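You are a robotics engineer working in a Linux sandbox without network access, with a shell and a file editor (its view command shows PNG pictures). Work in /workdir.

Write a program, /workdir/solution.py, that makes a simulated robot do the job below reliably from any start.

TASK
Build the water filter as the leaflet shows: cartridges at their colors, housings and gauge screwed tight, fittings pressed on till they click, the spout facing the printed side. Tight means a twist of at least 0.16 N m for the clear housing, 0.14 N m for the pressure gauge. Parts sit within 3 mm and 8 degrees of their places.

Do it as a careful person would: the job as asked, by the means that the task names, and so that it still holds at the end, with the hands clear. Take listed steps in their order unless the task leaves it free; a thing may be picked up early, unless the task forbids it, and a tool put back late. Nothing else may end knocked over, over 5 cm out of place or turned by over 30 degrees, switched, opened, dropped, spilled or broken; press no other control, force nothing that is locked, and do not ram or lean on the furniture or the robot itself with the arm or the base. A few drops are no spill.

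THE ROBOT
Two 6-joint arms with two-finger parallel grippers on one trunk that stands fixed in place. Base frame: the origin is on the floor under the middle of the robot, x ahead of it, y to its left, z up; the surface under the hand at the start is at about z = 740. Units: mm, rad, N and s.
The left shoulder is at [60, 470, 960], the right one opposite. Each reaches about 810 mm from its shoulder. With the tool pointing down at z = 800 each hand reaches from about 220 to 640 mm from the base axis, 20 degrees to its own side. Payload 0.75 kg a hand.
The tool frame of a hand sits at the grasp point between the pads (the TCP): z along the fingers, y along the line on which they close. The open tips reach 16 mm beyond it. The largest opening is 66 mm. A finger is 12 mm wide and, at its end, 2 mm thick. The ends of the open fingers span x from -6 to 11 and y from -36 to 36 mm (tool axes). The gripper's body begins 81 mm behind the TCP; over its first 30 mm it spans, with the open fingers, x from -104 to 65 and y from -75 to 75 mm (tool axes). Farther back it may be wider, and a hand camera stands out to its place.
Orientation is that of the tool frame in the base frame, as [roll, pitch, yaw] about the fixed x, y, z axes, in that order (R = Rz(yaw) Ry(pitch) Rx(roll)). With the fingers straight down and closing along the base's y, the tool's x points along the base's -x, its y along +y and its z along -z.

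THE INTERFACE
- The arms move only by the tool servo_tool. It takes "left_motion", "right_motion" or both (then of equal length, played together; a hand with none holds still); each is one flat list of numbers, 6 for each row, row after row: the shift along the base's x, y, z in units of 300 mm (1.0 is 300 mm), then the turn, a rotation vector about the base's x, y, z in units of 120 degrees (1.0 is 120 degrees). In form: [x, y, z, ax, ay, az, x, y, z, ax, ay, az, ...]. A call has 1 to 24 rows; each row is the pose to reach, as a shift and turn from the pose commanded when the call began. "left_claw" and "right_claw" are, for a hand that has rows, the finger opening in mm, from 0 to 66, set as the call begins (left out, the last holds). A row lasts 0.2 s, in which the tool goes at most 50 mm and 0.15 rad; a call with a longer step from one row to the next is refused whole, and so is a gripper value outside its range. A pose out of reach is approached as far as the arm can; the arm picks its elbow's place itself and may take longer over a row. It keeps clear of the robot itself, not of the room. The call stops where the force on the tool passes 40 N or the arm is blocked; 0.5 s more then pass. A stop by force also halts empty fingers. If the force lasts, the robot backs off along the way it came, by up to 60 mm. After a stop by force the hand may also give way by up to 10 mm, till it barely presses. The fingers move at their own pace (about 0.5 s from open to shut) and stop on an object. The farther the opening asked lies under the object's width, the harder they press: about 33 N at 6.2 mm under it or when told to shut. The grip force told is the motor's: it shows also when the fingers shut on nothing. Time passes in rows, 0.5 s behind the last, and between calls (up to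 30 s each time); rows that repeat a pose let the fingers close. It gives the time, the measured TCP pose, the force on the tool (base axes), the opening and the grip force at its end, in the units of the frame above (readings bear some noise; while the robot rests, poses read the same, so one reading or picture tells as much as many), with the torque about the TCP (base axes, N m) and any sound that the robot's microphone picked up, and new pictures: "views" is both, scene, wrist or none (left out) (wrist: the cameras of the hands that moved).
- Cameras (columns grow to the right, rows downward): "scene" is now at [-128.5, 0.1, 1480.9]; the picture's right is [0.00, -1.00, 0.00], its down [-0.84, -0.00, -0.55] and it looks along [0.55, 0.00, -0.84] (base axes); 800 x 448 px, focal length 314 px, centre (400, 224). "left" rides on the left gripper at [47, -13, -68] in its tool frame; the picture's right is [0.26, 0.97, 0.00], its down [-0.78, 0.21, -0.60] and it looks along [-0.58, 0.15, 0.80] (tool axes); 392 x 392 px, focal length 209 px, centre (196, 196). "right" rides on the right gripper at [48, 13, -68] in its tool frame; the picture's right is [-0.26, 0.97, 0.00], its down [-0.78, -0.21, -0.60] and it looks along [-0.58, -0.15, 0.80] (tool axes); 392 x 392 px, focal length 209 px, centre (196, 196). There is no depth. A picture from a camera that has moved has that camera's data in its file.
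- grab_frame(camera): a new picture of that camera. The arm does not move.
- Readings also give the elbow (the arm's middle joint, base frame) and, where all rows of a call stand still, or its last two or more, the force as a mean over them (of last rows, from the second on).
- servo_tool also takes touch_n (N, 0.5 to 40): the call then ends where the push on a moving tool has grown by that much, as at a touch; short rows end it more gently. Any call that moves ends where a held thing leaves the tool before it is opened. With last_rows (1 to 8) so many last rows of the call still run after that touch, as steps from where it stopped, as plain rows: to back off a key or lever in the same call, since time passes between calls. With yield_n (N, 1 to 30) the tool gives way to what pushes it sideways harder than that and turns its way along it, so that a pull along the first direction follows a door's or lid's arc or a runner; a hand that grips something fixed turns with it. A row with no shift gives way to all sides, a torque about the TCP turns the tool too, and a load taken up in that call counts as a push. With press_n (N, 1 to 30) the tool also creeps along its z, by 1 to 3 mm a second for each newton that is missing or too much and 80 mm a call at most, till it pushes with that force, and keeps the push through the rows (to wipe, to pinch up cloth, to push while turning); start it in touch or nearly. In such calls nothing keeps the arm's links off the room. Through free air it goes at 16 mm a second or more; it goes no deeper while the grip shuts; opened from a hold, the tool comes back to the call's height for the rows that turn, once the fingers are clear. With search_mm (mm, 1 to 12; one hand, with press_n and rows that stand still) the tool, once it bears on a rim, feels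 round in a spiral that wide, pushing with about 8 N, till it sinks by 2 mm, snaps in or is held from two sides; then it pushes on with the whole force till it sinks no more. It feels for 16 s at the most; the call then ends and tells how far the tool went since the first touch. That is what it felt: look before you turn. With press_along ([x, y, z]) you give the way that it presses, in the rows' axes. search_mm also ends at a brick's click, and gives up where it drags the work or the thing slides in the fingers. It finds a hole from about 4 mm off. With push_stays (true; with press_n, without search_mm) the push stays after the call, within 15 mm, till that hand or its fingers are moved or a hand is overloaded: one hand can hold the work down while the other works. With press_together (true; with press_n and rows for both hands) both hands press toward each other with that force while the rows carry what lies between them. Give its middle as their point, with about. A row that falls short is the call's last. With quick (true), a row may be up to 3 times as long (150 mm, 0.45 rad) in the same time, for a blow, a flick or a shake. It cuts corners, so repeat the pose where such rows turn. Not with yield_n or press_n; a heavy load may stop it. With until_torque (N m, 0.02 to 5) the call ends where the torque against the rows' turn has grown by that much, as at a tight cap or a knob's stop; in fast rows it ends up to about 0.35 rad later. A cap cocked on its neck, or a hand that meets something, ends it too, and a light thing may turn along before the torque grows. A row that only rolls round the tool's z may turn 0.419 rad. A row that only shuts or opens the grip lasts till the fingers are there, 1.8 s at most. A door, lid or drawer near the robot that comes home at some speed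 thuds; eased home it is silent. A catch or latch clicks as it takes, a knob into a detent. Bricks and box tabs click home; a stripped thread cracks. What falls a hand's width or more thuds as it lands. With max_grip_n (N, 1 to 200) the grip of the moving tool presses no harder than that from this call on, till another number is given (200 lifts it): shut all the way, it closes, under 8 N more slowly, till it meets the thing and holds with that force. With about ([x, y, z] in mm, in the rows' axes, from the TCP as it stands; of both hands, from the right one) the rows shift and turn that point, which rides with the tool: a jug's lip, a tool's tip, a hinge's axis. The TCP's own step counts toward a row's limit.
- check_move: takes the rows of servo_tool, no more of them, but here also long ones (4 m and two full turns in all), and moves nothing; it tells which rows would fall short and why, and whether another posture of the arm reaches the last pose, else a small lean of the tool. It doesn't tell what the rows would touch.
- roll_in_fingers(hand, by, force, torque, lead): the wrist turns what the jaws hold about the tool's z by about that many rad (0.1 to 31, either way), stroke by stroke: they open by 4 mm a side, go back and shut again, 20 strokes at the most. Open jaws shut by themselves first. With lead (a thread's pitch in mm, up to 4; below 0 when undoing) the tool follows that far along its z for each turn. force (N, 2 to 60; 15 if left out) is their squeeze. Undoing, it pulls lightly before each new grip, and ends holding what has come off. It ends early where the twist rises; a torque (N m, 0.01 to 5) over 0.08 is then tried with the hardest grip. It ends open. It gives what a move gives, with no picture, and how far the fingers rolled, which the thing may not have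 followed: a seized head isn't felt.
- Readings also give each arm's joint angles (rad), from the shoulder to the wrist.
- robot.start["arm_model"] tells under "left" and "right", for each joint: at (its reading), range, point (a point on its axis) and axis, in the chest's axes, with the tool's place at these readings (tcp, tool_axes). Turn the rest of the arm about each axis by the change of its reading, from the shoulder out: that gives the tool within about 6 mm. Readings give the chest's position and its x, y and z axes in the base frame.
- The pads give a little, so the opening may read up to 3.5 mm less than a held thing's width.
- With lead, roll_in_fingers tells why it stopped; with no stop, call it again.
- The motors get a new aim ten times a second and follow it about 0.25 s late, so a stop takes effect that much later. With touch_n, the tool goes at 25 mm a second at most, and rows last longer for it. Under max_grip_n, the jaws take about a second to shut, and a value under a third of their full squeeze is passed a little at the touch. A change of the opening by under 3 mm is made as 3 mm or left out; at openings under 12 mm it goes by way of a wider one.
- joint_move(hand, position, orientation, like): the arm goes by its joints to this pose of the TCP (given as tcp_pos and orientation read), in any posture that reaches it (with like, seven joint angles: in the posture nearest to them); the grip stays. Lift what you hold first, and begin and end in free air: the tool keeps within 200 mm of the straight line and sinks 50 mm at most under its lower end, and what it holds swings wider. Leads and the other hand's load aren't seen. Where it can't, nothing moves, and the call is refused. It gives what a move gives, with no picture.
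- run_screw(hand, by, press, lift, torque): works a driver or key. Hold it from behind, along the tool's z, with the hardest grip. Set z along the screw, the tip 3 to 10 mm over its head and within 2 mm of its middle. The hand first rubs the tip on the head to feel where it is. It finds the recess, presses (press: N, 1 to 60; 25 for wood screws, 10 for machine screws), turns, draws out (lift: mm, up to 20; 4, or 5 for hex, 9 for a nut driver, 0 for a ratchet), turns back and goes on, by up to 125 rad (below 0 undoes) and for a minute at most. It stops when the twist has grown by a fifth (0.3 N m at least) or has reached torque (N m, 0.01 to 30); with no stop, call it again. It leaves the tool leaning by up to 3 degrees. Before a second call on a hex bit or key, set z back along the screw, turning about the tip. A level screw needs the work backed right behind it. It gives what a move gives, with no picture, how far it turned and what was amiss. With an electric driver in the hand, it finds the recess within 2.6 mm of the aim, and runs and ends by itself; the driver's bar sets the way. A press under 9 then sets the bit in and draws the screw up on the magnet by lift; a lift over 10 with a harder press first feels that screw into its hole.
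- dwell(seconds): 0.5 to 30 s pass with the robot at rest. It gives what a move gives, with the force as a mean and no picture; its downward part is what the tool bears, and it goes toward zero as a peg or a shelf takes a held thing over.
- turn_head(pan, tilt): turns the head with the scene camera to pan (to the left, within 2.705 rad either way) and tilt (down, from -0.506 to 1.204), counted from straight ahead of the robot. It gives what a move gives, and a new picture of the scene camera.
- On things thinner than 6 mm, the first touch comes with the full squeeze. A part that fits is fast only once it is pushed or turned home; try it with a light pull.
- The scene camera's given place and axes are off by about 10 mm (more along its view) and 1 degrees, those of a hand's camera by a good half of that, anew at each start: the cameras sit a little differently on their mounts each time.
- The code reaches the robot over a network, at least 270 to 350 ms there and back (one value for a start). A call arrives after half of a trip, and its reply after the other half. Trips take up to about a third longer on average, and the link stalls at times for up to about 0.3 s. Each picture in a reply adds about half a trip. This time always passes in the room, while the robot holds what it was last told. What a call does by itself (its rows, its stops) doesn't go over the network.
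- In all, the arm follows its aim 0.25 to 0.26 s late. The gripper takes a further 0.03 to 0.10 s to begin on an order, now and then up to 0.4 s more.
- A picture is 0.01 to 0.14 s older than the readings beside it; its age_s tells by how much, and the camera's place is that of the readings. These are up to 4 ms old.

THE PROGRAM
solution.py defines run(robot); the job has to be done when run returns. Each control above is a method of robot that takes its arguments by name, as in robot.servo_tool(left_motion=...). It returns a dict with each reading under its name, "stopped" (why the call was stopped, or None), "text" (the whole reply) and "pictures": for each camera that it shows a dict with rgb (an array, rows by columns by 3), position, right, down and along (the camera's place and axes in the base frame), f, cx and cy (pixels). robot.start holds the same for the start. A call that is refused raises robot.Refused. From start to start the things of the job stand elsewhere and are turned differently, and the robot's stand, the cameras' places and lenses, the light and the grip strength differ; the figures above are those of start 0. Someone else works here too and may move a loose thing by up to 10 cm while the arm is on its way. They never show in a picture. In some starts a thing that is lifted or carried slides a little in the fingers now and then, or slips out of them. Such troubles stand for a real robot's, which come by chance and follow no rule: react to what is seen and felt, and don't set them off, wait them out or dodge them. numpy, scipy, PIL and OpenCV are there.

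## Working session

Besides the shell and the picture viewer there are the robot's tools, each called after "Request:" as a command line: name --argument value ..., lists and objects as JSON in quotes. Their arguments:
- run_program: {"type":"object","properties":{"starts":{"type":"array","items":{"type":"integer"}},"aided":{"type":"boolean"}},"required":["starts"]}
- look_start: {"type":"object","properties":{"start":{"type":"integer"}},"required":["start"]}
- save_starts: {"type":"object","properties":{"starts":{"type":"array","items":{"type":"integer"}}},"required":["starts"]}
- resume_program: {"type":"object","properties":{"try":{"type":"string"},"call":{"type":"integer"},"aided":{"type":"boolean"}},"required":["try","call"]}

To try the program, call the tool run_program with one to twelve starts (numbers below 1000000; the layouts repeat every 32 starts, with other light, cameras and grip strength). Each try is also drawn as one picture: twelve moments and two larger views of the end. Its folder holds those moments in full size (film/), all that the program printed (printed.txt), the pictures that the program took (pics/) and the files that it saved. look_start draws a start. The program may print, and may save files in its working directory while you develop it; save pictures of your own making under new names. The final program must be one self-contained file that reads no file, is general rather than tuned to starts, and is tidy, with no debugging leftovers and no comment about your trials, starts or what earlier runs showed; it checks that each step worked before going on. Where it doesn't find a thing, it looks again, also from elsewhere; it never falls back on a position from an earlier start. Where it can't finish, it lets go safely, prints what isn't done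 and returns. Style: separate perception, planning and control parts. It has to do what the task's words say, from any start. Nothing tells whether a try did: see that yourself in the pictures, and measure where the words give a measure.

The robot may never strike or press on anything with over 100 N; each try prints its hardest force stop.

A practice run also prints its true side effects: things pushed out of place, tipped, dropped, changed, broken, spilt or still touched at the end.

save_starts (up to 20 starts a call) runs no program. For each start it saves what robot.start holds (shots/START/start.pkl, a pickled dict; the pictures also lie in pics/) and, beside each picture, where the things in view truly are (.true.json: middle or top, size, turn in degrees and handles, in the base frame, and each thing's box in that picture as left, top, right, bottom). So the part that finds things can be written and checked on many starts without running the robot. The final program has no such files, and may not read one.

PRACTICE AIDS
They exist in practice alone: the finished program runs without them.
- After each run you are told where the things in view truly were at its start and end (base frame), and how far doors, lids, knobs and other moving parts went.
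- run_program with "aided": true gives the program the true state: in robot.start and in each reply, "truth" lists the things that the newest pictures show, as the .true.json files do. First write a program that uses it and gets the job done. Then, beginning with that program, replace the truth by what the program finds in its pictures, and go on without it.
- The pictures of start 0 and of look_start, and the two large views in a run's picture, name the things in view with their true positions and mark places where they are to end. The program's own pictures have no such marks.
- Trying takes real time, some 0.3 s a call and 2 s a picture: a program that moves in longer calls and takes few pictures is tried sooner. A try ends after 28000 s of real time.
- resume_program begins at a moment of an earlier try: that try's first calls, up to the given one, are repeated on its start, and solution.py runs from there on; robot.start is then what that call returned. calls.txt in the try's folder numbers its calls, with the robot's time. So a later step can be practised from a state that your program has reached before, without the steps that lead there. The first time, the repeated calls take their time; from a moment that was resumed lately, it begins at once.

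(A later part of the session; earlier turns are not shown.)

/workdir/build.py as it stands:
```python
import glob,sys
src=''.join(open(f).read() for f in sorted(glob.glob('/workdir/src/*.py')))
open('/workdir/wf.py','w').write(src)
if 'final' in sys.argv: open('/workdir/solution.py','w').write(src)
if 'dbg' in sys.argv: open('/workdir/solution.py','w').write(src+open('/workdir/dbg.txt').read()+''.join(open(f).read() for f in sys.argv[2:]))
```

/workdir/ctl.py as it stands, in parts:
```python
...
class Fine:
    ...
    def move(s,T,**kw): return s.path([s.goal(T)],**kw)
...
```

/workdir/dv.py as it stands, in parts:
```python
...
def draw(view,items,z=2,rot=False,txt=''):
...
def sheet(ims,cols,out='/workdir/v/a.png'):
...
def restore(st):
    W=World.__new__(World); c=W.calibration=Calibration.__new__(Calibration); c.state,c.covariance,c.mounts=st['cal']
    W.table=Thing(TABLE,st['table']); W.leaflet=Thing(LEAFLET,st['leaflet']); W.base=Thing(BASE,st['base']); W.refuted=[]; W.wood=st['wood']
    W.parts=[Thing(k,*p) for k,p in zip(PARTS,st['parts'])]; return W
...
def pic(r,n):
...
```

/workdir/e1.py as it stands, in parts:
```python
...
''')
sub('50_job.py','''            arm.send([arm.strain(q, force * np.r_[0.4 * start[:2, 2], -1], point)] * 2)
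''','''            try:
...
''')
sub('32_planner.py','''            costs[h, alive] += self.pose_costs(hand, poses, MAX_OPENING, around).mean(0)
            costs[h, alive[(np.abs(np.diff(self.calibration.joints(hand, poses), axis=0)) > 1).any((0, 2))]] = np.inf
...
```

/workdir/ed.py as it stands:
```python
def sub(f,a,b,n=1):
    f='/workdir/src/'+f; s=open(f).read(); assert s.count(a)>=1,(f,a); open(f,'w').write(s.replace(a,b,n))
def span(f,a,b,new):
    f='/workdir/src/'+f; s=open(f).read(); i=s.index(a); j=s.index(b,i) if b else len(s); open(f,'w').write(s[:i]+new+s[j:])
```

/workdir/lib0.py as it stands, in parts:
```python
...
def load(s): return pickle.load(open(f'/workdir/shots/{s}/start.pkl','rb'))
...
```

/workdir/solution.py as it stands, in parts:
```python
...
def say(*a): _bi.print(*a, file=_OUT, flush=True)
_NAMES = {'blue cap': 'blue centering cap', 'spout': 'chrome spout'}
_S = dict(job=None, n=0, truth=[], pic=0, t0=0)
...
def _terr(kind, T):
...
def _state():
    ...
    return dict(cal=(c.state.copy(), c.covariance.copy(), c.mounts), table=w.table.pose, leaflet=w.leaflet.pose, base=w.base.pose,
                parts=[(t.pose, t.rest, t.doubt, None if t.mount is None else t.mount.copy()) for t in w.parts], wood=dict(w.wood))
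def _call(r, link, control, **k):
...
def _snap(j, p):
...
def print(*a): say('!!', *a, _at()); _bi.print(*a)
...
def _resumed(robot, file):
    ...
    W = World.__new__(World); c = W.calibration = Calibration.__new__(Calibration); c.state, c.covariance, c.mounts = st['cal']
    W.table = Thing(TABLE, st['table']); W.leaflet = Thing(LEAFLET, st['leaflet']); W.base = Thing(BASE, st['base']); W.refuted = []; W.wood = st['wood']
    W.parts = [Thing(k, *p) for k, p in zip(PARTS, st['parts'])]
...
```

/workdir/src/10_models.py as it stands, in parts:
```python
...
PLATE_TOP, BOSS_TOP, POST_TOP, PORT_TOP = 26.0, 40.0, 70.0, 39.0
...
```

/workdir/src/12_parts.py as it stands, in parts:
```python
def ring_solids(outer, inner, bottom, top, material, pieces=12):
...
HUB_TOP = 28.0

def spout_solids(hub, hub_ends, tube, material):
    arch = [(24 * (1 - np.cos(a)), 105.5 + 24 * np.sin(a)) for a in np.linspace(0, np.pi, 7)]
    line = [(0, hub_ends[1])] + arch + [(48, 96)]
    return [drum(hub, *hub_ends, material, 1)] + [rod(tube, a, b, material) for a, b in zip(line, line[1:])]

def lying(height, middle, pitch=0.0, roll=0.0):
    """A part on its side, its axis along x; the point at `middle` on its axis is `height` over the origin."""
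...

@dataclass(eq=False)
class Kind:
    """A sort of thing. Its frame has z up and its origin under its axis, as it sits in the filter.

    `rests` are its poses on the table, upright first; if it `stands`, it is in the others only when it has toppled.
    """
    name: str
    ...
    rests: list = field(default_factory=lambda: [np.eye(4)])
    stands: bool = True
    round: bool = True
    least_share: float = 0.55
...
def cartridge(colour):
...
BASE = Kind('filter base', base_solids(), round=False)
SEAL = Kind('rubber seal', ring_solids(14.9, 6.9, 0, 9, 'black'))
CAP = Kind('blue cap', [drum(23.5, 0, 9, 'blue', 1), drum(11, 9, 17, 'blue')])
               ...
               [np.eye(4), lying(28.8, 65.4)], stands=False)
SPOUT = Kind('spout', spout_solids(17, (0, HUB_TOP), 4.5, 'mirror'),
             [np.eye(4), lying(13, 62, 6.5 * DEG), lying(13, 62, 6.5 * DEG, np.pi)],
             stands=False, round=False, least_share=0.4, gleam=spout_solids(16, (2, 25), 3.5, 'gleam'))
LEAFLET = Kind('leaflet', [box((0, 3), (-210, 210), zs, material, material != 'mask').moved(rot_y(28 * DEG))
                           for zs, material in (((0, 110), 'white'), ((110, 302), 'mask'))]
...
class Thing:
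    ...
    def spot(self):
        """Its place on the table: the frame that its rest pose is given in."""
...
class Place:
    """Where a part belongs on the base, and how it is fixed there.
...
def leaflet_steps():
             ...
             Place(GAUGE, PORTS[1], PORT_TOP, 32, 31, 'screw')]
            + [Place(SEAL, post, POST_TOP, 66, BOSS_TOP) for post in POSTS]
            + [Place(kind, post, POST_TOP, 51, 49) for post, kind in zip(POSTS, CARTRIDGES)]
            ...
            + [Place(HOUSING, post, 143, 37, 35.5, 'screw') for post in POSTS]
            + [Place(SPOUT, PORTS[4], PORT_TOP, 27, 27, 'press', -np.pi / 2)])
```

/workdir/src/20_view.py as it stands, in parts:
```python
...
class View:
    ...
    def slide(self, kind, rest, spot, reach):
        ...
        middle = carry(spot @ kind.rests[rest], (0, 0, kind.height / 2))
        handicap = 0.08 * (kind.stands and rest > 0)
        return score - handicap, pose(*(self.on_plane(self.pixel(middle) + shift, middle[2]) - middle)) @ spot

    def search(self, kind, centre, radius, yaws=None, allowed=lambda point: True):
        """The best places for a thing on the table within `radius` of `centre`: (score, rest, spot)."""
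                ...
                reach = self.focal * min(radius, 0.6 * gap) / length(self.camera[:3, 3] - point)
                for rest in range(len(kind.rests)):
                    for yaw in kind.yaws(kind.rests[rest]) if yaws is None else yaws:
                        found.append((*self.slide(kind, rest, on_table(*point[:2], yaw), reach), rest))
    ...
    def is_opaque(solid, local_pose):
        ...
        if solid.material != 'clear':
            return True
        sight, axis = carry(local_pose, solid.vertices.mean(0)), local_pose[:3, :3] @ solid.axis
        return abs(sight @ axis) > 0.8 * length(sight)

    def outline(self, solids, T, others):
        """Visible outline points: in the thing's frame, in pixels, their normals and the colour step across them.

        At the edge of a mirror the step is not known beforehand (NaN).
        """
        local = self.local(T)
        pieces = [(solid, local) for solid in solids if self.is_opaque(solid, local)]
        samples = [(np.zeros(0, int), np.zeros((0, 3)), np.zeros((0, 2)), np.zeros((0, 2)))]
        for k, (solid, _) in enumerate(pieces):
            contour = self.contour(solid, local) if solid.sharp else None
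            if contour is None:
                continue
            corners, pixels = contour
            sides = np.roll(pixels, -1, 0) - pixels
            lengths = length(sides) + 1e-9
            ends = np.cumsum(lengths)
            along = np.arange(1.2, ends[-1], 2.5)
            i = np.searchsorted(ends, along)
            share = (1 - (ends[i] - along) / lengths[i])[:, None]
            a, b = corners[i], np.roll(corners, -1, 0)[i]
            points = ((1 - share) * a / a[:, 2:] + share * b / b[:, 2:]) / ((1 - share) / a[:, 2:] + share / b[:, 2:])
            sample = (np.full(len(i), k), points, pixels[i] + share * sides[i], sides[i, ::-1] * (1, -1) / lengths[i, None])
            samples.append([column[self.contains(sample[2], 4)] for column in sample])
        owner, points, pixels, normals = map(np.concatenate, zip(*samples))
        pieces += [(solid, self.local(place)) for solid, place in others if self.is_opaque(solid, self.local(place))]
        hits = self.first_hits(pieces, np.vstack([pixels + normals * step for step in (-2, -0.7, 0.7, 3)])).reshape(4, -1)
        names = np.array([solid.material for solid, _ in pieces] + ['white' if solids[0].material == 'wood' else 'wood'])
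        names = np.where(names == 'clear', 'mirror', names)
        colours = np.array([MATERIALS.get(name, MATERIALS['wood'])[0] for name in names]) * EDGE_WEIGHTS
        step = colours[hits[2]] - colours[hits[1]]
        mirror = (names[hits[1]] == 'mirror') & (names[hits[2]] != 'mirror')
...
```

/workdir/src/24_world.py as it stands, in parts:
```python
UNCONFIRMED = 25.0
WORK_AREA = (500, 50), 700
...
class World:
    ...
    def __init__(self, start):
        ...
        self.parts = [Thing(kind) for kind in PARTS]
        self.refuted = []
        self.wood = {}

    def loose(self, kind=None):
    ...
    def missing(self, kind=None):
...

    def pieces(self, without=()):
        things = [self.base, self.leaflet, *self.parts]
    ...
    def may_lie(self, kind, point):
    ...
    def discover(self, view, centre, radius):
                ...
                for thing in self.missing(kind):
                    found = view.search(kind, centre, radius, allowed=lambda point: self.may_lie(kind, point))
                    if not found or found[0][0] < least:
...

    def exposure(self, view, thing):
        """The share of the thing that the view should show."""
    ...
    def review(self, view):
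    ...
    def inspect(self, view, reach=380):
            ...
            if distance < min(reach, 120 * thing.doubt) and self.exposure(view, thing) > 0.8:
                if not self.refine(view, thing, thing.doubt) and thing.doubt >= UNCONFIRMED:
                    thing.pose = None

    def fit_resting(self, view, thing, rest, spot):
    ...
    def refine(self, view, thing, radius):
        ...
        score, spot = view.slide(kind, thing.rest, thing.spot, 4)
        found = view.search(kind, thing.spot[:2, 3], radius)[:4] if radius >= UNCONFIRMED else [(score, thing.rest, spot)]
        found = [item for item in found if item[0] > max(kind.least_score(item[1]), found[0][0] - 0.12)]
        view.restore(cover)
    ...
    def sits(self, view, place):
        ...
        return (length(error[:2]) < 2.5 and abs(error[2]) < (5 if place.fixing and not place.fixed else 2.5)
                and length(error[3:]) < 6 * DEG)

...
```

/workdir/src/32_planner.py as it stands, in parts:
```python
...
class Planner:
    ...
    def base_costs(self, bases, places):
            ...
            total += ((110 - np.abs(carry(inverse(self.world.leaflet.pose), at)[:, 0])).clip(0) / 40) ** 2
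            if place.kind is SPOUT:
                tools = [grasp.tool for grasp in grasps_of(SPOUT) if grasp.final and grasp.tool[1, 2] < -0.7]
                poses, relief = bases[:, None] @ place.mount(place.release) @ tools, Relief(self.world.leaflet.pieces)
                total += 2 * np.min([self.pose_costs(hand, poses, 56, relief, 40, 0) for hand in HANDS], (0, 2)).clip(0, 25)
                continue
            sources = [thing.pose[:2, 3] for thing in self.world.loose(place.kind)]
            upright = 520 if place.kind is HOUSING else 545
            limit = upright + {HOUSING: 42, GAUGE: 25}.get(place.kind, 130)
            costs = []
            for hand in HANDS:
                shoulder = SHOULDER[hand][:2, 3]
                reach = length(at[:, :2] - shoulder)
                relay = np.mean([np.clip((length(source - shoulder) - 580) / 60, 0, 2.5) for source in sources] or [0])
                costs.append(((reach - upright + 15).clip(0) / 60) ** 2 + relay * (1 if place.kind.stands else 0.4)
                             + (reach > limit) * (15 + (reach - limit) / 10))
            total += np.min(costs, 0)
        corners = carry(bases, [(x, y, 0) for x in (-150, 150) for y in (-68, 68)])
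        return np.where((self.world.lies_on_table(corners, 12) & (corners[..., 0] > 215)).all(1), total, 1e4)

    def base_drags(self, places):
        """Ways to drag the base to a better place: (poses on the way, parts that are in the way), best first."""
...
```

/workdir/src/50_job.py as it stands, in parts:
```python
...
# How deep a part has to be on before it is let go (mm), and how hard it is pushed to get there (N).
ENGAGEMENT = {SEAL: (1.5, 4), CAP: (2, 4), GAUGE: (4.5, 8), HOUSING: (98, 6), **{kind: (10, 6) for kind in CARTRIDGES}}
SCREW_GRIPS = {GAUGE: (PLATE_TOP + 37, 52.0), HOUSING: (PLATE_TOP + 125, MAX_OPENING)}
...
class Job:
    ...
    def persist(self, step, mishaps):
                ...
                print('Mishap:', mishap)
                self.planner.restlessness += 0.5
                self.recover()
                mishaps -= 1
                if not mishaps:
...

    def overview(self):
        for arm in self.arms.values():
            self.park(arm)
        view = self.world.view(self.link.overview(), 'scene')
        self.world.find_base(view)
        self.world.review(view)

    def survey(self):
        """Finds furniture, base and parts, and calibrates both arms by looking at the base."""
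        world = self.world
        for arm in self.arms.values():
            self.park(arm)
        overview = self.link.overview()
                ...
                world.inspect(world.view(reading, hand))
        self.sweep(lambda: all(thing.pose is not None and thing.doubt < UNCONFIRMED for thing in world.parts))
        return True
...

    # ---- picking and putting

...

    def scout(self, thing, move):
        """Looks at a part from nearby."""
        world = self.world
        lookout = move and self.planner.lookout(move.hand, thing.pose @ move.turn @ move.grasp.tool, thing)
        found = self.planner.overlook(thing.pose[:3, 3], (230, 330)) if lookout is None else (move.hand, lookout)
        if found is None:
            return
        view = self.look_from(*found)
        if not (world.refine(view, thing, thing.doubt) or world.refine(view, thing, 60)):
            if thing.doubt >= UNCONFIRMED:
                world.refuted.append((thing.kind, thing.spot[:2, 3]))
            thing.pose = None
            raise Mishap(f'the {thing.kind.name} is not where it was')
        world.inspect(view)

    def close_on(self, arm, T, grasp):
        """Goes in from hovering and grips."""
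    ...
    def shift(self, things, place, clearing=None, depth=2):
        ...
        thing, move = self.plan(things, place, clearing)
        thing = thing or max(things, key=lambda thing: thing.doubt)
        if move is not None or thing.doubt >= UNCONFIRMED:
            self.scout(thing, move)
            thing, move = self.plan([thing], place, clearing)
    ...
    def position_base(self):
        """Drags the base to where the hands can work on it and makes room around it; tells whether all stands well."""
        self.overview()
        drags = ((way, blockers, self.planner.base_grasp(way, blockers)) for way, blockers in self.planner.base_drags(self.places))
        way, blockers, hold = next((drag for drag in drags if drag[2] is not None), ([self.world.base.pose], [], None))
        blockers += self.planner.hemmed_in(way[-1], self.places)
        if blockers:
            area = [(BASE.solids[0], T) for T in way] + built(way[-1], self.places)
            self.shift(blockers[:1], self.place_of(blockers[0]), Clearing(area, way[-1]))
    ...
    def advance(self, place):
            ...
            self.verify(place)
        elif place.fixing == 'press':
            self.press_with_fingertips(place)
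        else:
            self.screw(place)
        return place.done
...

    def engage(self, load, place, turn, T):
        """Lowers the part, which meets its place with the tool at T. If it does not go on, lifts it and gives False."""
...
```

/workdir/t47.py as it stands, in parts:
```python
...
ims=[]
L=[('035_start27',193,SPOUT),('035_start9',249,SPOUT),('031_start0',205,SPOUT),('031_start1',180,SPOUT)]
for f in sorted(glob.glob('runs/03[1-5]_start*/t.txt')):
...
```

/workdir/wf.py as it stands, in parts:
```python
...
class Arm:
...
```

```bash
cd /workdir && cat > t48.py <<'E'
from dv import *
from scipy.optimize import least_squares
def sdist(v,solid,T,q):
    c=v.contour(solid,v.local(T))
    if c is None: return np.full(len(q),99.)
    p=c[1]; e=np.roll(p,-1,0)-p; L=length(e); k=L>1e-6; n=e[k,::-1]*(1,-1)/L[k,None]
    return (q@n.T-(p[k]*n).sum(1)).max(1)
def model(p):
    arch=[(p['R']*(1-np.cos(a)),p['H']+p['R']*np.sin(a)) for a in np.linspace(0,np.pi,9)]
    line=[(0,p['top'])]+arch+[(2*p['R'],p['end'])]
    return [drum(p['hub'],0,p['top'],'mirror',1)]+[rod(p['tube'],a,b,'mirror') for a,b in zip(line,line[1:])]
G=[]
for L,yaw in (([('035_start27',n) for n in (193,194,195,196)]+[('036_start27',n) for n in (1,7,8)],-7.6),([('035_start9',249)],-2.9),([('031_start0',205)],1.0),([('031_start1',180)],-2.5)):
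    V=[]
    for r,n in L:
        W,v,o=pic(r,n); t=[t for t in W.parts if t.kind is SPOUT][0]; W.find_base(v)
        V.append((v,W.pieces([t])+v.screens,W.base.pose@pose(*PORTS[4],26)@rot_z((-90+yaw)*DEG)))
    G.append(V)
p=dict(hub=17,top=28,tube=4.5,H=105.5,R=24,end=96); keys=list(p); n=len(keys); X=np.zeros(n+6*len(G))
sd=np.r_[np.full(n,3),np.tile([.3,.3,.3,.3,.3,.4],len(G))]
def unpack(x): return model({k:p[k]+x[i] for i,k in enumerate(keys)}),[twist(x[n+6*i:][:6]*np.repeat((1,DEG),3)) for i in range(len(G))]
for reach in (6,4,3,2.5):
    S,D=unpack(X); M=[]
    for gi,V in enumerate(G):
        for v,oth,T in V:
            P,px,nn,st=v.outline(S,T@D[gi],oth); d,c=v.edge_offsets(px,nn,st,reach); own=np.abs([sdist(v,s,T@D[gi],px) for s in S]).argmin(0)
            for k in set(own): m=(own==k)&(c>.2); M.append((gi,v,T,k,(px+nn*d[:,None])[m]))
    def res(x):
        S,D=unpack(x); return np.concatenate([sdist(v,S[k],T@D[gi],q) for gi,v,T,k,q in M]+[x/sd*2])
    X=X+least_squares(lambda d:res(X+d),0*X,loss='cauchy',f_scale=max(reach/4,.5),max_nfev=5,diff_step=None).x
    r=res(X); print({k:round(p[k]+X[i],2) for i,k in enumerate(keys)},len(r),(abs(r)<1).mean())
print(X[n:].reshape(-1,6))
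S,D=unpack(X); ims=[]
for gi,V in enumerate(G):
    for v,oth,T in V:
        f=v.fit(S,T@rot_z(3*DEG),spread((0.6,0.6,2),(1,1,6)),oth,tries=3); print(gi,'%.2f'%f.share,f.points,between(T,f.pose)/np.repeat((1,DEG),3),'%.2f'%(np.sqrt(f.covariance[5,5])/DEG))
        ims.append(draw(v,[(S,f.pose,oth)],2,True))
sheet([ims[i] for i in (0,7)],2)
E
timeout 550 python3 t48.py
```

```text
{'hub': np.float64(17.03), 'top': np.float64(28.38), 'tube': np.float64(4.09), 'H': np.float64(104.75), 'R': np.float64(24.25), 'end': np.float64(95.38)} 2084 0.6607485604606526
{'hub': np.float64(16.98), 'top': np.float64(28.17), 'tube': np.float64(4.1), 'H': np.float64(104.6), 'R': np.float64(24.23), 'end': np.float64(94.52)} 2057 0.7379679144385026
{'hub': np.float64(16.99), 'top': np.float64(27.97), 'tube': np.float64(4.14), 'H': np.float64(104.51), 'R': np.float64(24.16), 'end': np.float64(94.29)} 2045 0.7819070904645476
{'hub': np.float64(17.01), 'top': np.float64(27.87), 'tube': np.float64(4.17), 'H': np.float64(104.44), 'R': np.float64(24.16), 'end': np.float64(94.25)} 2029 0.8166584524396254
[[ 0.13  0.12  0.33  0.19 -0.    0.  ]
 [ 0.33 -0.03  0.5   0.03 -0.01  0.04]
 [ 0.37 -0.03  0.08  0.56  0.63 -0.01]
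 [-0.02  0.03  0.57 -0.04 -0.04  0.04]]
0 0.82 252 [ 0.16  0.2   0.37  0.02  0.12 -0.62] 0.39
0 0.72 86 [-0.03 -0.05  0.42  0.2   0.03 -0.32] 1.15
0 0.81 108 [-0.   -0.09  0.24 -0.1  -0.1  -0.81] 1.32
0 0.72 74 [-0.07  0.12 -0.06  0.4   0.05  1.47] 1.27
0 0.83 102 [-0.12 -0.04  0.38 -0.06 -0.1  -0.24] 1.35
0 0.79 267 [ 0.09 -0.08  0.27  0.19 -0.05  0.38] 0.53
0 0.81 62 [-0.2   0.02 -0.43  0.23  0.06  0.57] 0.65
1 0.81 260 [ 0.35  0.02  0.47  0.19 -0.1   0.56] 0.48
2 0.72 178 [ 0.36 -0.07  0.21  0.19  0.68 -1.54] 1.03
3 0.86 253 [ 0.    0.03  0.53  0.02 -0.1   0.46] 0.80
```

```bash
cd /workdir && python3 - <<'E'
from ed import *
span('10_models.py','def spout_solids','def lying','') if False else None
sub('12_parts.py','''    arch = [(24 * (1 - np.cos(a)), 105.5 + 24 * np.sin(a)) for a in np.linspace(0, np.pi, 7)]
    line = [(0, hub_ends[1])] + arch + [(48, 96)]''','''    arch = [(24.2 * (1 - np.cos(a)), 104.7 + 24.2 * np.sin(a)) for a in np.linspace(0, np.pi, 9)]
    line = [(0, hub_ends[1])] + arch + [(48.4, 94.5)]''')
sub('12_parts.py','''spout_solids(17, (0, HUB_TOP), 4.5, 'mirror'),
             [np.eye(4), lying(13, 62, 6.5 * DEG), lying(13, 62, 6.5 * DEG, np.pi)],''','''spout_solids(17, (0, HUB_TOP), 4.15, 'mirror'),
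             [np.eye(4), lying(13.1, 62, 6.3 * DEG, -3 * DEG), lying(13.1, 62, 6.3 * DEG, 183 * DEG)],''')
sub('12_parts.py','Place(SEAL, post, POST_TOP, 66, BOSS_TOP)','Place(SEAL, post, POST_TOP, 43, BOSS_TOP)')
E
grep -n "slipped" runs/03*/t.txt | cut -c1-150; cat hs.py; cat t42.py
```

```text
import re,glob,sys,numpy as np
for f in sorted(glob.glob('/workdir/runs/%s_start*/t.txt'%sys.argv[1])):
    L=open(f).read().split('\n'); n=0; first=False
    for l in L:
        if l.startswith('  pick'): n+=1; first=True; pk=l
        if l.startswith('    held') and first:
            first=False
            m=re.findall(r'\[([^\]]*)\]',l)
            if not m: print(f[14:26],l.strip(),pk[pk.index('lean'):][:12]); continue
            d=np.array(m[0].split(),float)
            if np.abs(d[:3]).max()>3.5 or np.abs(d[3:]).max()>5: print(f[14:26],l.strip()[:130],pk[pk.index('lean'):][:12])
    print(f,n,'picks')
from dv import *
r,a,b,p=sys.argv[1],*map(int,sys.argv[2:5])
W,v,o=pic(r,p); T0=None
for l in open(f'runs/{r}/c.txt'):
    w=l.split()
    if a<=int(w[0])<=b:
        x=np.array(w[2:],float); h={'l':'left','r':'right'}[w[1]]; T=W.calibration.tool(h,x[6:12]*DEG); T0=T if T0 is None else T0
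        print(w[0],'lead',(x[:6]-x[6:12]).round(1),'dq',(x[6:12]).round(1),'dp',(carry(T,PAD)-carry(T0,PAD)).round(1),'rot',(rotation_vector(T@inverse(T0))/DEG).round(1),'F',x[12:15],'M',x[15:18],x[18])
```

```bash
cd /workdir && grep -n -B4 -A3 "slipped away" runs/035_start23/t.txt runs/035_start9/t.txt runs/03[12]_start*/t.txt | cut -c1-190 | head -60; grep -c "slipped" runs/03*/t.txt | grep -v ":0"; grep -h "Mishap" runs/03[125]*/t.txt | sed 's/\[.*//' | sort | uniq -c | sort -rn | head -30
```

```text
     24 !! Mishap: the rubber seal of stage 3 does not sit well 
     24 !! Mishap: no rubber seal is in sight 
     20 !! Mishap: no hand can take the inlet elbow 
     17 !! Mishap: the rubber seal of stage 1 does not sit well 
     14 !! Mishap: the rubber seal is not where it was 
     13 !! Mishap: the orange cartridge of stage 3 does not sit well 
     13 !! Mishap: no pressure gauge is in sight 
     10 !! Mishap: the inlet elbow is not where it was 
      9 !! Mishap: no hand can take the blue cap 
      6 !! Mishap: the pressure gauge is not where it was 
      4 !! Mishap: the rubber seal of stage 2 does not sit well 
      3 !! Mishap: stopped in row 3 (left hand): the force on the tool passed its limit at 40 N (the readings are from after the stop); the commanded pose is now the measured one 
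      2 !! Mishap: the spout does not sit well 
      2 !! Mishap: the red port cap is not where it was 
      2 !! Mishap: no inlet elbow is in sight 
      1 !! Mishap: the green flow knob is not where it was 
      1 !! Mishap: the blue cap of stage 3 does not sit well 
      1 !! Mishap: stopped in row 9 (right hand): the held thing left the tool; the commanded pose is now the measured one 
      1 !! Mishap: stopped in row 6 (right hand): the held thing left the tool; the commanded pose is now the measured one 
      1 !! Mishap: stopped in row 6 (left hand): the held thing left the tool; the commanded pose is now the measured one 
      1 !! Mishap: stopped in row 3 (right hand): the force on the tool passed its limit at 40 N (the readings are from after the stop); the commanded pose is now the measured one 
      1 !! Mishap: stopped in row 2 (right hand): the force on the tool passed its limit at 40 N (the readings are from after the stop); the commanded pose is now the measured one 
      1 !! Mishap: stopped in row 2 (left hand): the force on the tool passed its limit at 40 N (the readings are from after the stop); the commanded pose is now the measured one 
      1 !! Mishap: stopped in row 1 (left hand): the held thing left the tool; the commanded pose is now the measured one 
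      1 !! Mishap: a pose is out of reach 
```

```bash
cd /workdir && grep -n -B5 -A4 "Mishap.*held thing left" runs/03*/t.txt | cut -c6-170 | head -70
```

```text
033_start9/t.txt-2-  drag left [499.3  -8.3] [388.9 120.7] turn -100 lean 30 [3 p1 7s]
033_start9/t.txt-3-    base p2 share 0.92 n436 moved [ 0.3 -0.3 -0.1] est-true [-3.  4.] -0.5
033_start9/t.txt-4-    glide left -2.2 [ 1.1 -1.1  2.2 -0.5 -0.6  0.2] F -0.3 [13 p2 17s]
033_start9/t.txt-5-    gripped w 47.2 err [ 1.1 -1.1  1.8 -0.7 -0.5 -0.2] q [-50.  61.  48.   7.  43.  -9.] [17 p2 19s]
033_start9/t.txt-6-      STOP stopped in row 1 (left hand): the held thing left the tool; the commanded pose is now the 
033_start9/t.txt:7:!! Mishap: stopped in row 1 (left hand): the held thing left the tool; the commanded pose is now the measured one [33 p2 38s]
033_start9/t.txt-8-    base p3 FAIL share 0.13 n25 moved [0. 0. 0.] est-true [18.6  9.9] -38.8
033_start9/t.txt-9-    base p3 share 0.96 n188 moved [ 0.4  0.4 -0. ] est-true [-2.   3.6] -0.1
033_start9/t.txt-10-  drag left [405.   90.6] [377.2 105.4] turn -60 lean 0 [40 p3 53s]
033_start9/t.txt-11-    base p4 share 0.99 n398 moved [0.4 0.1 0.1] est-true [-2.4  3.7] -0.0

035_start17/t.txt-275-    glide left -0.7 [ 0.2 -0.8  0.7 -0.4 -0.1  0.1] F -1.2 [670 p103 1345s]
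035_start17/t.txt-276-    gripped w 29.2 err [-0.1 -0.4  0.1 -0.3 -0.4 -0.3] q [-34.  37.  83.  -1.  73. -51.] [673 p103 1351s]
035_start17/t.txt-277-    base p104 share 0.98 n186 moved [0.2 0.3 0.1] est-true [ 7.5 -6.5] -1.0
035_start17/t.txt-278-    held p104 rubber seal share 0.67 n56 [-0.4 -0.4  3.9 -0.2 -1.9 -0.1] est-true [ 1.   0.9 -1.4] tilt 38/2
035_start17/t.txt-279-      STOP stopped in row 1 (left hand): the held thing left the tool; the commanded pose is now the 
035_start17/t.txt:280:!! Mishap: stopped in row 1 (left hand): the held thing left the tool; the commanded pose is now the measured one [693 p104 1383s]
035_start17/t.txt-281-STEP rubber seal of stage 2    [698 p104 1390s]
035_start17/t.txt-282-    base p105 share 0.98 n140 moved [-0.1 -0.2 -0. ] est-true [ 7.6 -6.6] -1.1
035_start17/t.txt-283-    discover p105 [('rubber seal', None)]
035_start17/t.txt-284-    refine p106 rubber seal r2 ok share 0.80 n66 [651.8 432.7] rest 0 est-true [ 3.3 -0.8  0.5] tilt 0/0

035_start23/t.txt-190-  pick pressure gauge right cost 0.8 grasp 16 w 40.09653789473088 lean 10>10 to [445.6 -79.4] rest None [539 p87 1234s]
035_start23/t.txt-191-    refine p88 pressure gauge r5 ok share 0.83 n119 [ 441.7 -238.1] rest 0 est-true [0.6 1.8 0.2] tilt 0/0
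035_start23/t.txt-192-    glide left -1.1 [ 0.3  0.9  1.1 -0.  -0.1  0.1] F -0.0 [544 p88 1240s]
035_start23/t.txt-193-    gripped w 38.0 err [ 0.1 -1.1 -0.2  0.   0.   0. ] q [32. 41. 85. -2. 66. -8.] [547 p88 1243s]
035_start23/t.txt-194-      STOP stopped in row 6 (right hand): the held thing left the tool; the commanded pose is now the
035_start23/t.txt:195:!! Mishap: stopped in row 6 (right hand): the held thing left the tool; the commanded pose is now the measured one [549 p88 1246s]
035_start23/t.txt-196-STEP pressure gauge    [554 p88 1252s]
035_start23/t.txt-197-    base p89 share 0.98 n211 moved [ 0. -0. -0.] est-true [4.4 0.5] 0.2
035_start23/t.txt-198-    discover p89 [('pressure gauge', [405.0, -189.0])]
035_start23/t.txt-199-    refine p90 pressure gauge r25 FAIL share 0.40 n45 [ 404.8 -189.4] rest 3 est-true [-36.3  48.5   0.2] tilt 0/180

035_start9/t.txt-495-  pick clear housing right cost 7.7 grasp 47 w 56.5 lean 0>0 to [ 461.5 -172.4] rest 1 [1344 p199 3088s]
035_start9/t.txt-496-    refine p200 clear housing r5 ok share 0.92 n104 [ 571.5 -306.9] rest 1 est-true [ 1.  -0.7  0.8] tilt 90/90
035_start9/t.txt-497-    glide left 0.1 [-1.2 -0.3 -0.1  0.   0.1  0.2] F -0.6 [1354 p200 3099s]
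035_start9/t.txt-498-    gripped w 55.6 err [ 3.   0.2  1.  -0.  -0.9 -0.1] q [18. 56. 54. -3. 70. 14.] [1356 p200 3101s]
035_start9/t.txt-499-      STOP stopped in row 9 (right hand): the held thing left the tool; the commanded pose is now the
035_start9/t.txt:500:!! Mishap: stopped in row 9 (right hand): the held thing left the tool; the commanded pose is now the measured one [1358 p200 3104s]
035_start9/t.txt-501-STEP clear housing of stage 2    [1363 p200 3110s]
035_start9/t.txt-502-    base p201 share 1.00 n92 moved [-0.2 -0.   0. ] est-true [-3.5  4. ] -0.3
035_start9/t.txt-503-    discover p201 [('clear housing', [573.0, -324.0]), ('spout', [509.0, -547.0])]
035_start9/t.txt-504-    refine p202 clear housing r25 ok share 0.97 n78 [ 575.2 -324.5] rest 1 est-true [ 0.8 -0.3 -0.2] tilt 90/90

035_start9/t.txt-560-  pick clear housing left cost 4.7 grasp 7 w 57.6 lean 40>50 to [355. 435.] rest 0 [1594 p222 3871s]
035_start9/t.txt-561-    refine p223 clear housing r5 ok share 0.95 n195 [ 386.8 -176.1] rest 1 est-true [ 1.2 -0.   0.8] tilt 90/90
035_start9/t.txt-562-    glide left 0.1 [-1.6  0.1 -0.1 -0.   0.1  0. ] F -0.6 [1599 p223 3880s]
035_start9/t.txt-563-    gripped w 55.6 err [-2.1 -1.1  0.4 -0.6 -0.  -0.7] q [-70.  60.  55.  35.  34. -49.] [1603 p223 3884s]
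035_start9/t.txt-564-      STOP stopped in row 6 (left hand): the held thing left the tool; the commanded pose is now the 
035_start9/t.txt:565:!! Mishap: stopped in row 6 (left hand): the held thing left the tool; the commanded pose is now the measured one [1605 p223 3887s]
035_start9/t.txt-566-STEP clear housing of stage 3    [1611 p223 3894s]
035_start9/t.txt-567-    base p224 share 0.99 n87 moved [ 0. -0. -0.] est-true [-3.4  3.8] -0.3
035_start9/t.txt-568-    discover p224 [('clear housing', [402.0, -165.0])]
035_start9/t.txt-569-    refine p225 clear housing r25 ok share 0.89 n142 [ 402.  -165.9] rest 1 est-true [ 0.4  0.2 -0.2] tilt 90/90
```

```bash
cd /workdir && python3 - <<'E'
from ed import *
# ---- kinds
sub('12_parts.py','''    `rests` are its poses on the table, upright first; if it `stands`, it is in the others only when it has toppled.
    """''','''    `rests` are its poses on the table, upright first; beyond the `usual` number it is in them only after a tumble.
    """''')
sub('12_parts.py','    stands: bool = True\n','    usual: int = 1\n')
sub('12_parts.py','''@dataclass(eq=False)
class Kind:''','''def upturned(height):
    return pose(z=height) @ rot_x(np.pi)


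@dataclass(eq=False)
class Kind:''')
span('12_parts.py',"SEAL = Kind(","LEAFLET = Kind(",'''SEAL = Kind('rubber seal', ring_solids(14.9, 6.9, 0, 9, 'black'), [np.eye(4), lying(14.9, 4.5)])
CAP = Kind('blue cap', [drum(23.5, 0, 9, 'blue', 1), drum(11, 9, 17, 'blue')], [np.eye(4), lying(23.5, 4.5), upturned(17)])
CARTRIDGES = [cartridge(colour) for colour in ('white', 'black', 'orange')]
RED_CAP = Kind('red port cap', [drum(10, 0, 19, 'red', 1.5)], [np.eye(4), lying(10, 9.5), upturned(19)])
KNOB = Kind('green flow knob', [drum(15.8, 0, 22, 'green', 1.5)], [np.eye(4), lying(15.8, 11), upturned(22)])
GAUGE = Kind('pressure gauge', [drum(8.5, 0, 18.5, 'brass'), drum(20, 18.5, 32.4, 'black', 1), drum(18, 32.4, 32.5, 'white')],
             [np.eye(4), lying(20, 20), lying(17, 18.5, -32 * DEG), upturned(32.5)])
ELBOW = Kind('inlet elbow', [drum(10.6, 0, 29.7, 'grey', 1), rod(7, (0, 20.7), (23.8, 20.7), 'grey', 1.1),
                             rod(5.5, (23.8, 20.7), (27.7, 20.7), 'blue')],
             [np.eye(4), lying(10.6, 15, roll=-9 * DEG), lying(10.6, 15, roll=189 * DEG), upturned(29.7)], usual=3, round=False)
HOUSING = Kind('clear housing', ring_solids(28.8, 26.4, 0, 17.8, 'white')
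               + [drum(28, 17.8, 108, 'clear'), drum(28.8, 108, 130.8, 'white', 1.5)],
               [np.eye(4), lying(28.8, 65.4), upturned(130.8)], usual=2)
SPOUT = Kind('spout', spout_solids(17, (0, HUB_TOP), 4.15, 'mirror'),
             [np.eye(4), lying(13.1, 62, 6.3 * DEG, -3 * DEG), lying(13.1, 62, 6.3 * DEG, 183 * DEG)],
             usual=3, round=False, least_share=0.4, gleam=spout_solids(16, (2, 25), 3.5, 'gleam'))
''')
sub('12_parts.py',"Place(SPOUT, PORTS[4], PORT_TOP, 27, 27,","Place(SPOUT, PORTS[4], PORT_TOP, 29, 27,")
sub('32_planner.py',"(1 if place.kind.stands else 0.4)","(1 if place.kind.usual == 1 else 0.4)")
sub('32_planner.py',"        for rest in range(len(kind.rests)):\n            if options and","        for rest in range(kind.usual if thing.rest in range(kind.usual) else len(kind.rests)):\n            if options and")
# ---- view
sub('20_view.py','''        handicap = 0.08 * (kind.stands and rest > 0)
        return score - handicap, pose''','''        return score, pose''')
sub('20_view.py','def search(self, kind, centre, radius, yaws=None, allowed=lambda point: True):','def search(self, kind, centre, radius, yaws=None, tumbled=False, allowed=lambda point: True):')
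sub('20_view.py','                for rest in range(len(kind.rests)):','                for rest in range(len(kind.rests) if tumbled else kind.usual):')
# ---- world
sub('24_world.py','        self.refuted = []\n','        self.refuted = []\n        self.tumbled = False\n')
sub('24_world.py','    def pieces(self, without=()):','''    def doubtful(self):
        return [thing for thing in self.loose() if thing.doubt >= UNCONFIRMED]

    def pieces(self, without=()):''')
sub('24_world.py',"found = view.search(kind, centre, radius, allowed=lambda point: self.may_lie(kind, point))","found = view.search(kind, centre, radius, None, self.tumbled, lambda point: self.may_lie(kind, point))")
sub('24_world.py',"        found = view.search(kind, thing.spot[:2, 3], radius)[:4] if radius >= UNCONFIRMED else [(score, thing.rest, spot)]\n",
"""        found = [(score, thing.rest, spot)]
        if radius >= UNCONFIRMED:
            found = view.search(kind, thing.spot[:2, 3], radius, tumbled=self.tumbled)[:4]
""")
sub('24_world.py','''                if not self.refine(view, thing, thing.doubt) and thing.doubt >= UNCONFIRMED:
                    thing.pose = None
''','''                self.refine(view, thing, thing.doubt)
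''')
sub('24_world.py','''    def exposure(self, view, thing):''','''    def disprove(self, thing):
        """The part is not where it was believed to be."""
        if thing.doubt >= UNCONFIRMED:
            self.refuted.append((thing.kind, thing.spot[:2, 3]))
        thing.pose = None

    def exposure(self, view, thing):''')
# ---- job
span('50_job.py',"    def overview(self):","    def survey(self):",'''    def overview(self):
        for arm in self.arms.values():
            self.park(arm)
        view = self.world.view(self.link.overview(), 'scene')
        self.world.find_base(view)
        self.world.review(view)
        return view

''')
span('50_job.py',"        self.sweep(lambda: all(thing.pose is not None and","    # ---- picking and putting",'''        return True

    def take_stock(self):
        """Checks where all loose parts are, and searches the table with the hands' cameras while one is missing."""
        world, overview = self.world, self.overview()
        self.confirm(overview)
        for side, (x, y) in product((1, -1), ((620, 380), (620, 110), (330, 110), (330, 380))):
            found = world.missing() and self.planner.overlook(np.array([x, side * y, TABLE_Z]))
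            if found:
                view = self.look_from(*found)
                world.inspect(view)
                world.discover(view, (x, side * y), 260)
                self.confirm()
        if world.missing():
            world.refuted.clear()
            world.tumbled = True

    def confirm(self, overview=None):
        """Looks closely at each part that has only been guessed; for a wrong guess the overview may offer another."""
        world = self.world
        for _ in range(3 + len(world.doubtful())):
            for thing in world.doubtful()[:1]:
                found = self.planner.overlook(thing.pose[:3, 3], (230, 330)) or self.planner.overlook(thing.pose[:3, 3])
                view = found and self.look_from(*found)
                if view and world.refine(view, thing, UNCONFIRMED):
                    world.inspect(view)
                else:
                    world.disprove(thing)
                    if overview:
                        world.discover(overview, *WORK_AREA)
        for thing in world.doubtful():
            thing.pose = None

''')
span('50_job.py',"    def scout(self, thing, move):","    def close_on(",'''    def scout(self, thing, move):
        """Looks at a part from nearby."""
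        world = self.world
        lookout = self.planner.lookout(move.hand, thing.pose @ move.turn @ move.grasp.tool, thing)
        found = self.planner.overlook(thing.pose[:3, 3], (230, 330)) if lookout is None else (move.hand, lookout)
        if found is not None:
            view = self.look_from(*found)
            if not (world.refine(view, thing, thing.doubt) or world.refine(view, thing, 60)):
                thing.doubt = UNCONFIRMED
                raise Mishap(f'the {thing.kind.name} is not where it was')
            world.inspect(view)

''')
sub('50_job.py','''        thing = thing or max(things, key=lambda thing: thing.doubt)
        if move is not None or thing.doubt >= UNCONFIRMED:
''','''        if move is not None:
''')
sub('50_job.py','''                self.planner.restlessness += 0.5
        thing.pose = None
''','''                self.planner.restlessness += 0.5
        thing.pose, self.world.tumbled = None, True
''')
sub('50_job.py','''        self.overview()
        drags =''','''        self.take_stock()
        drags =''')
sub('50_job.py','''        self.overview()
        self.sweep(lambda: world.loose(place.kind))
        things = world.loose(place.kind)
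        if not things:
            world.refuted.clear()
''','''        self.take_stock()
        things = world.loose(place.kind)
        if not things:
''')
sub('50_job.py','''        world = self.world
        self.take_stock()
        things = world.loose(place.kind)''','''        self.take_stock()
        things = self.world.loose(place.kind)''')
sub('50_job.py','''                self.overview()
                self.sweep(lambda: thing.pose is not None and thing.doubt < UNCONFIRMED)
            if thing.pose is not None and thing.doubt < UNCONFIRMED:''','''                world.tumbled = True
                self.take_stock()
            if thing.pose is not None:''')
sub('50_job.py',"{SEAL: (1.5, 4),","{SEAL: (12, 4),")
sub('50_job.py','''        if place.fixing == 'press':
            self.press(arm, load.mouth, 30, 32)
        self.let_go(arm, load.grasp.opening)
''','''        if place.kind is SPOUT:
            self.true_up(load, place)
        if place.fixing == 'press':
            self.press(arm, load.mouth, 30, 32)
        self.let_go(arm, load.grasp.opening)

    def true_up(self, load, place):
        """The hand's camera can't see how the spout is turned in the fingers: lets go, looks, grips it again and turns it."""
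        arm, grasp, thing = load.arm, load.grasp, load.thing
        for _ in range(4):
            self.let_go(arm, grasp.opening)
            if not self.world.measure(self.look_at_base(arm), thing, spread((0.6, 0.6, 1.5), (1, 1, 7))):
                raise Mishap(f'the {place} does not stand on its port')
            error, T = between(thing.mount, place.seat)[5], thing.pose @ grasp.tool
            self.close_on(arm, T @ inverse(grasp.tool) @ rot_z(error / 2) @ grasp.tool, grasp)
            load.held = inverse(arm.tool) @ thing.pose
            arm.settle(load.tool_for(thing.pose @ rot_z(error)), load.mouth, 0.5, 5)
            if abs(error) < 2.5 * DEG or self.link.clicked:
                return
''')
E
grep -n "stands" src/*.py; python3 lint.py | tail
```

```text
src/50_job.py:303:        """Drags the base to where the hands can work on it and makes room around it; tells whether all stands well."""
unused local last hemmed_in
unused local relief overlook
unused local relief glances
unused local poses base_costs
unused local relief base_costs
unused local here base_grasp
unused local start send
unused local postures plan
attrs? {'Refused', 'from_euler', 'as_rotvec', 'simplices', 'as_matrix', 'as_euler', 'from_matrix', 'equations'}
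long [1215, 1431]
```

```bash
cd /workdir && python3 - <<'E'
from ed import *
span('50_job.py',"        arm, grasp, thing = load.arm, load.grasp, load.thing\n        for _ in range(4):","    def engage(",'''        world, arm, grasp, thing = self.world, load.arm, load.grasp, load.thing
        for _ in range(4):
            self.let_go(arm, grasp.opening)
            if not world.measure(self.look_at_base(arm), thing, spread((0.6, 0.6, 0.6), (1, 1, 7))):
                raise Mishap(f'the {place} does not stand on its port')
            error = between(thing.mount, place.seat)[5]
            self.close_on(arm, world.base.pose @ place.seat @ rot_z(-error) @ grasp.tool, grasp)
            arm.settle(arm.tool @ inverse(grasp.tool) @ rot_z(error) @ grasp.tool, load.mouth, 0.4, 5)
            if abs(error) < 2.5 * DEG or self.link.clicked:
                return

''')
sub('24_world.py',"and length(error[3:]) < 6 * DEG)","and length(error[3:]) < 7 * DEG)")
s=open('dbg.txt').read()
s=s.replace("wood=dict(w.wood))","wood=dict(w.wood), tumbled=w.tumbled)").replace("W.wood = st['wood']","W.wood = st['wood']; W.tumbled = st.get('tumbled', False)")
open('dbg.txt','w').write(s)
s=open('dv.py').read()
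s=s.replace("W.wood=st['wood']","W.wood=st['wood']; W.tumbled=st.get('tumbled',False)")
open('dv.py','w').write(s)
E
cat > x_drop.py <<'E'

def SETUP(job):
    world, dice = job.world, np.random.default_rng(int(_os.getcwd().split('start')[-1]))
    def drop(kind, over_base):
        things = [t for t in world.loose(kind) if t.rest is not None and not hasattr(t, 'dropped')]
        if not things: return
        place = job.place_of(things[0])
        thing, move = job.plan(things, place, None)
        if move is None: return say('no move', kind.name)
        job.scout(thing, move)
        thing, move = job.plan([thing], place, None)
        if move is None: return say('no move', kind.name)
        before = [t['centre'] for t in job.link.overview()['truth'] if t['name'] == _NAMES.get(kind.name, kind.name)]
        load = job.pick(thing, move); arm = load.arm; thing.dropped = True
        goal = arm.posture(raised(load.tool_for(move.target), 20 if move.rest is not None else place.entry - place.release + 15))
        way = job.planner.route(arm.hand, arm.q, goal, job.planner.relief(thing), arm.width, carry(load.held, kind.skin))
        rows = arm.subdivide([arm.q, *way])
        k = min(int(dice.integers(4, 9)), len(rows) - 3)
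        if over_base:
            gaps = base_gaps(world.base.pose[None], np.array([(world.calibration.tool(arm.hand, q) @ load.held)[:3, 3] for q in rows]))[0]
            if gaps.min() < -15: k = min(int(np.flatnonzero(gaps < -15)[0]), len(rows) - 3)
        arm.follow(rows[:k])
        at = load.pose[:3, 3]
        arm.send([q + arm.edge(q, 0 * EVERY_JOINT) for q in rows[k:k + 2]], claw=min(66, arm.width + 10), max_grip_n=200)
        thing.pose = None
        job.recover()
        view = world.view(job.link.overview(), 'scene'); world.find_base(view); first = _S['pic']
        now = [t for t in _S['truth'] if t['name'] == _NAMES.get(kind.name, kind.name)]
        others = [carry(t.pose, (0, 0, kind.height / 2)) for t in world.loose(kind)]
        now = [t for t in now if all(length(np.array(t['centre']) - c) > 12 for c in others)]
        t = min(now, key=lambda t: length(np.array(t['centre'][:2]) - at[:2])) if now else None
        point = np.array(t['centre']) if t else np.r_[at[:2], TABLE_Z]
        if point[2] < 700: return say('DROP', kind.name, 'fell off', at, point)
        thing.pose, thing.rest = on_table(*point[:2]), 0
        looks = [job.planner.overlook(point, (230, 330))] + job.planner.glances(point)[:1]
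        thing.pose = None
        views = []
        for found in filter(None, looks):
            thing.pose = on_table(*point[:2]); job.travel(job.use(found[0]), found[1], 66); thing.pose = None
            views.append(job.look(job.arms[found[0]]))
        thing.pose, world.tumbled = on_table(*point[:2]), True
        ok = bool(views) and world.refine(views[0], thing, 70 if t is None else 30)
        say('DROP', kind.name, world.parts.index(thing), 'p%d-%d' % (first, _S['pic']), 'from', at, 'to', t and (t['centre'], t.get('tilt'), t['yaw']), 'gap %.0f' % base_gaps(world.base.pose[None], point[None])[0, 0], 'found', ok, thing.rest)
        world.tumbled = False; thing.doubt = 5
    def go():
        job.persist(job.survey, 3); job.persist(lambda: job.take_stock() or True, 3)
        _snap(job, job.places[0]); say('STOCK missing', [t.kind.name for t in world.missing()], [(t.kind.name, _terr(t.kind, t.pose)) for t in world.loose() if 'notruth' in _terr(t.kind, t.pose)])
        kinds = [RED_CAP, KNOB, GAUGE, CAP, ELBOW, SEAL, CAP, CARTRIDGES[int(dice.integers(3))], HOUSING, SPOUT]
        for n, kind in enumerate(kinds + [[SEAL, CAP, HOUSING, *CARTRIDGES][k] for k in dice.permutation(6)[:2]]):
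            try: drop(kind, n >= len(kinds) or dice.random() < 0.15)
            except Mishap as m: say('mishap', m); job.recover()
    job.run = go
E
python3 build.py dbg x_drop.py
```

```text
(no output)
```

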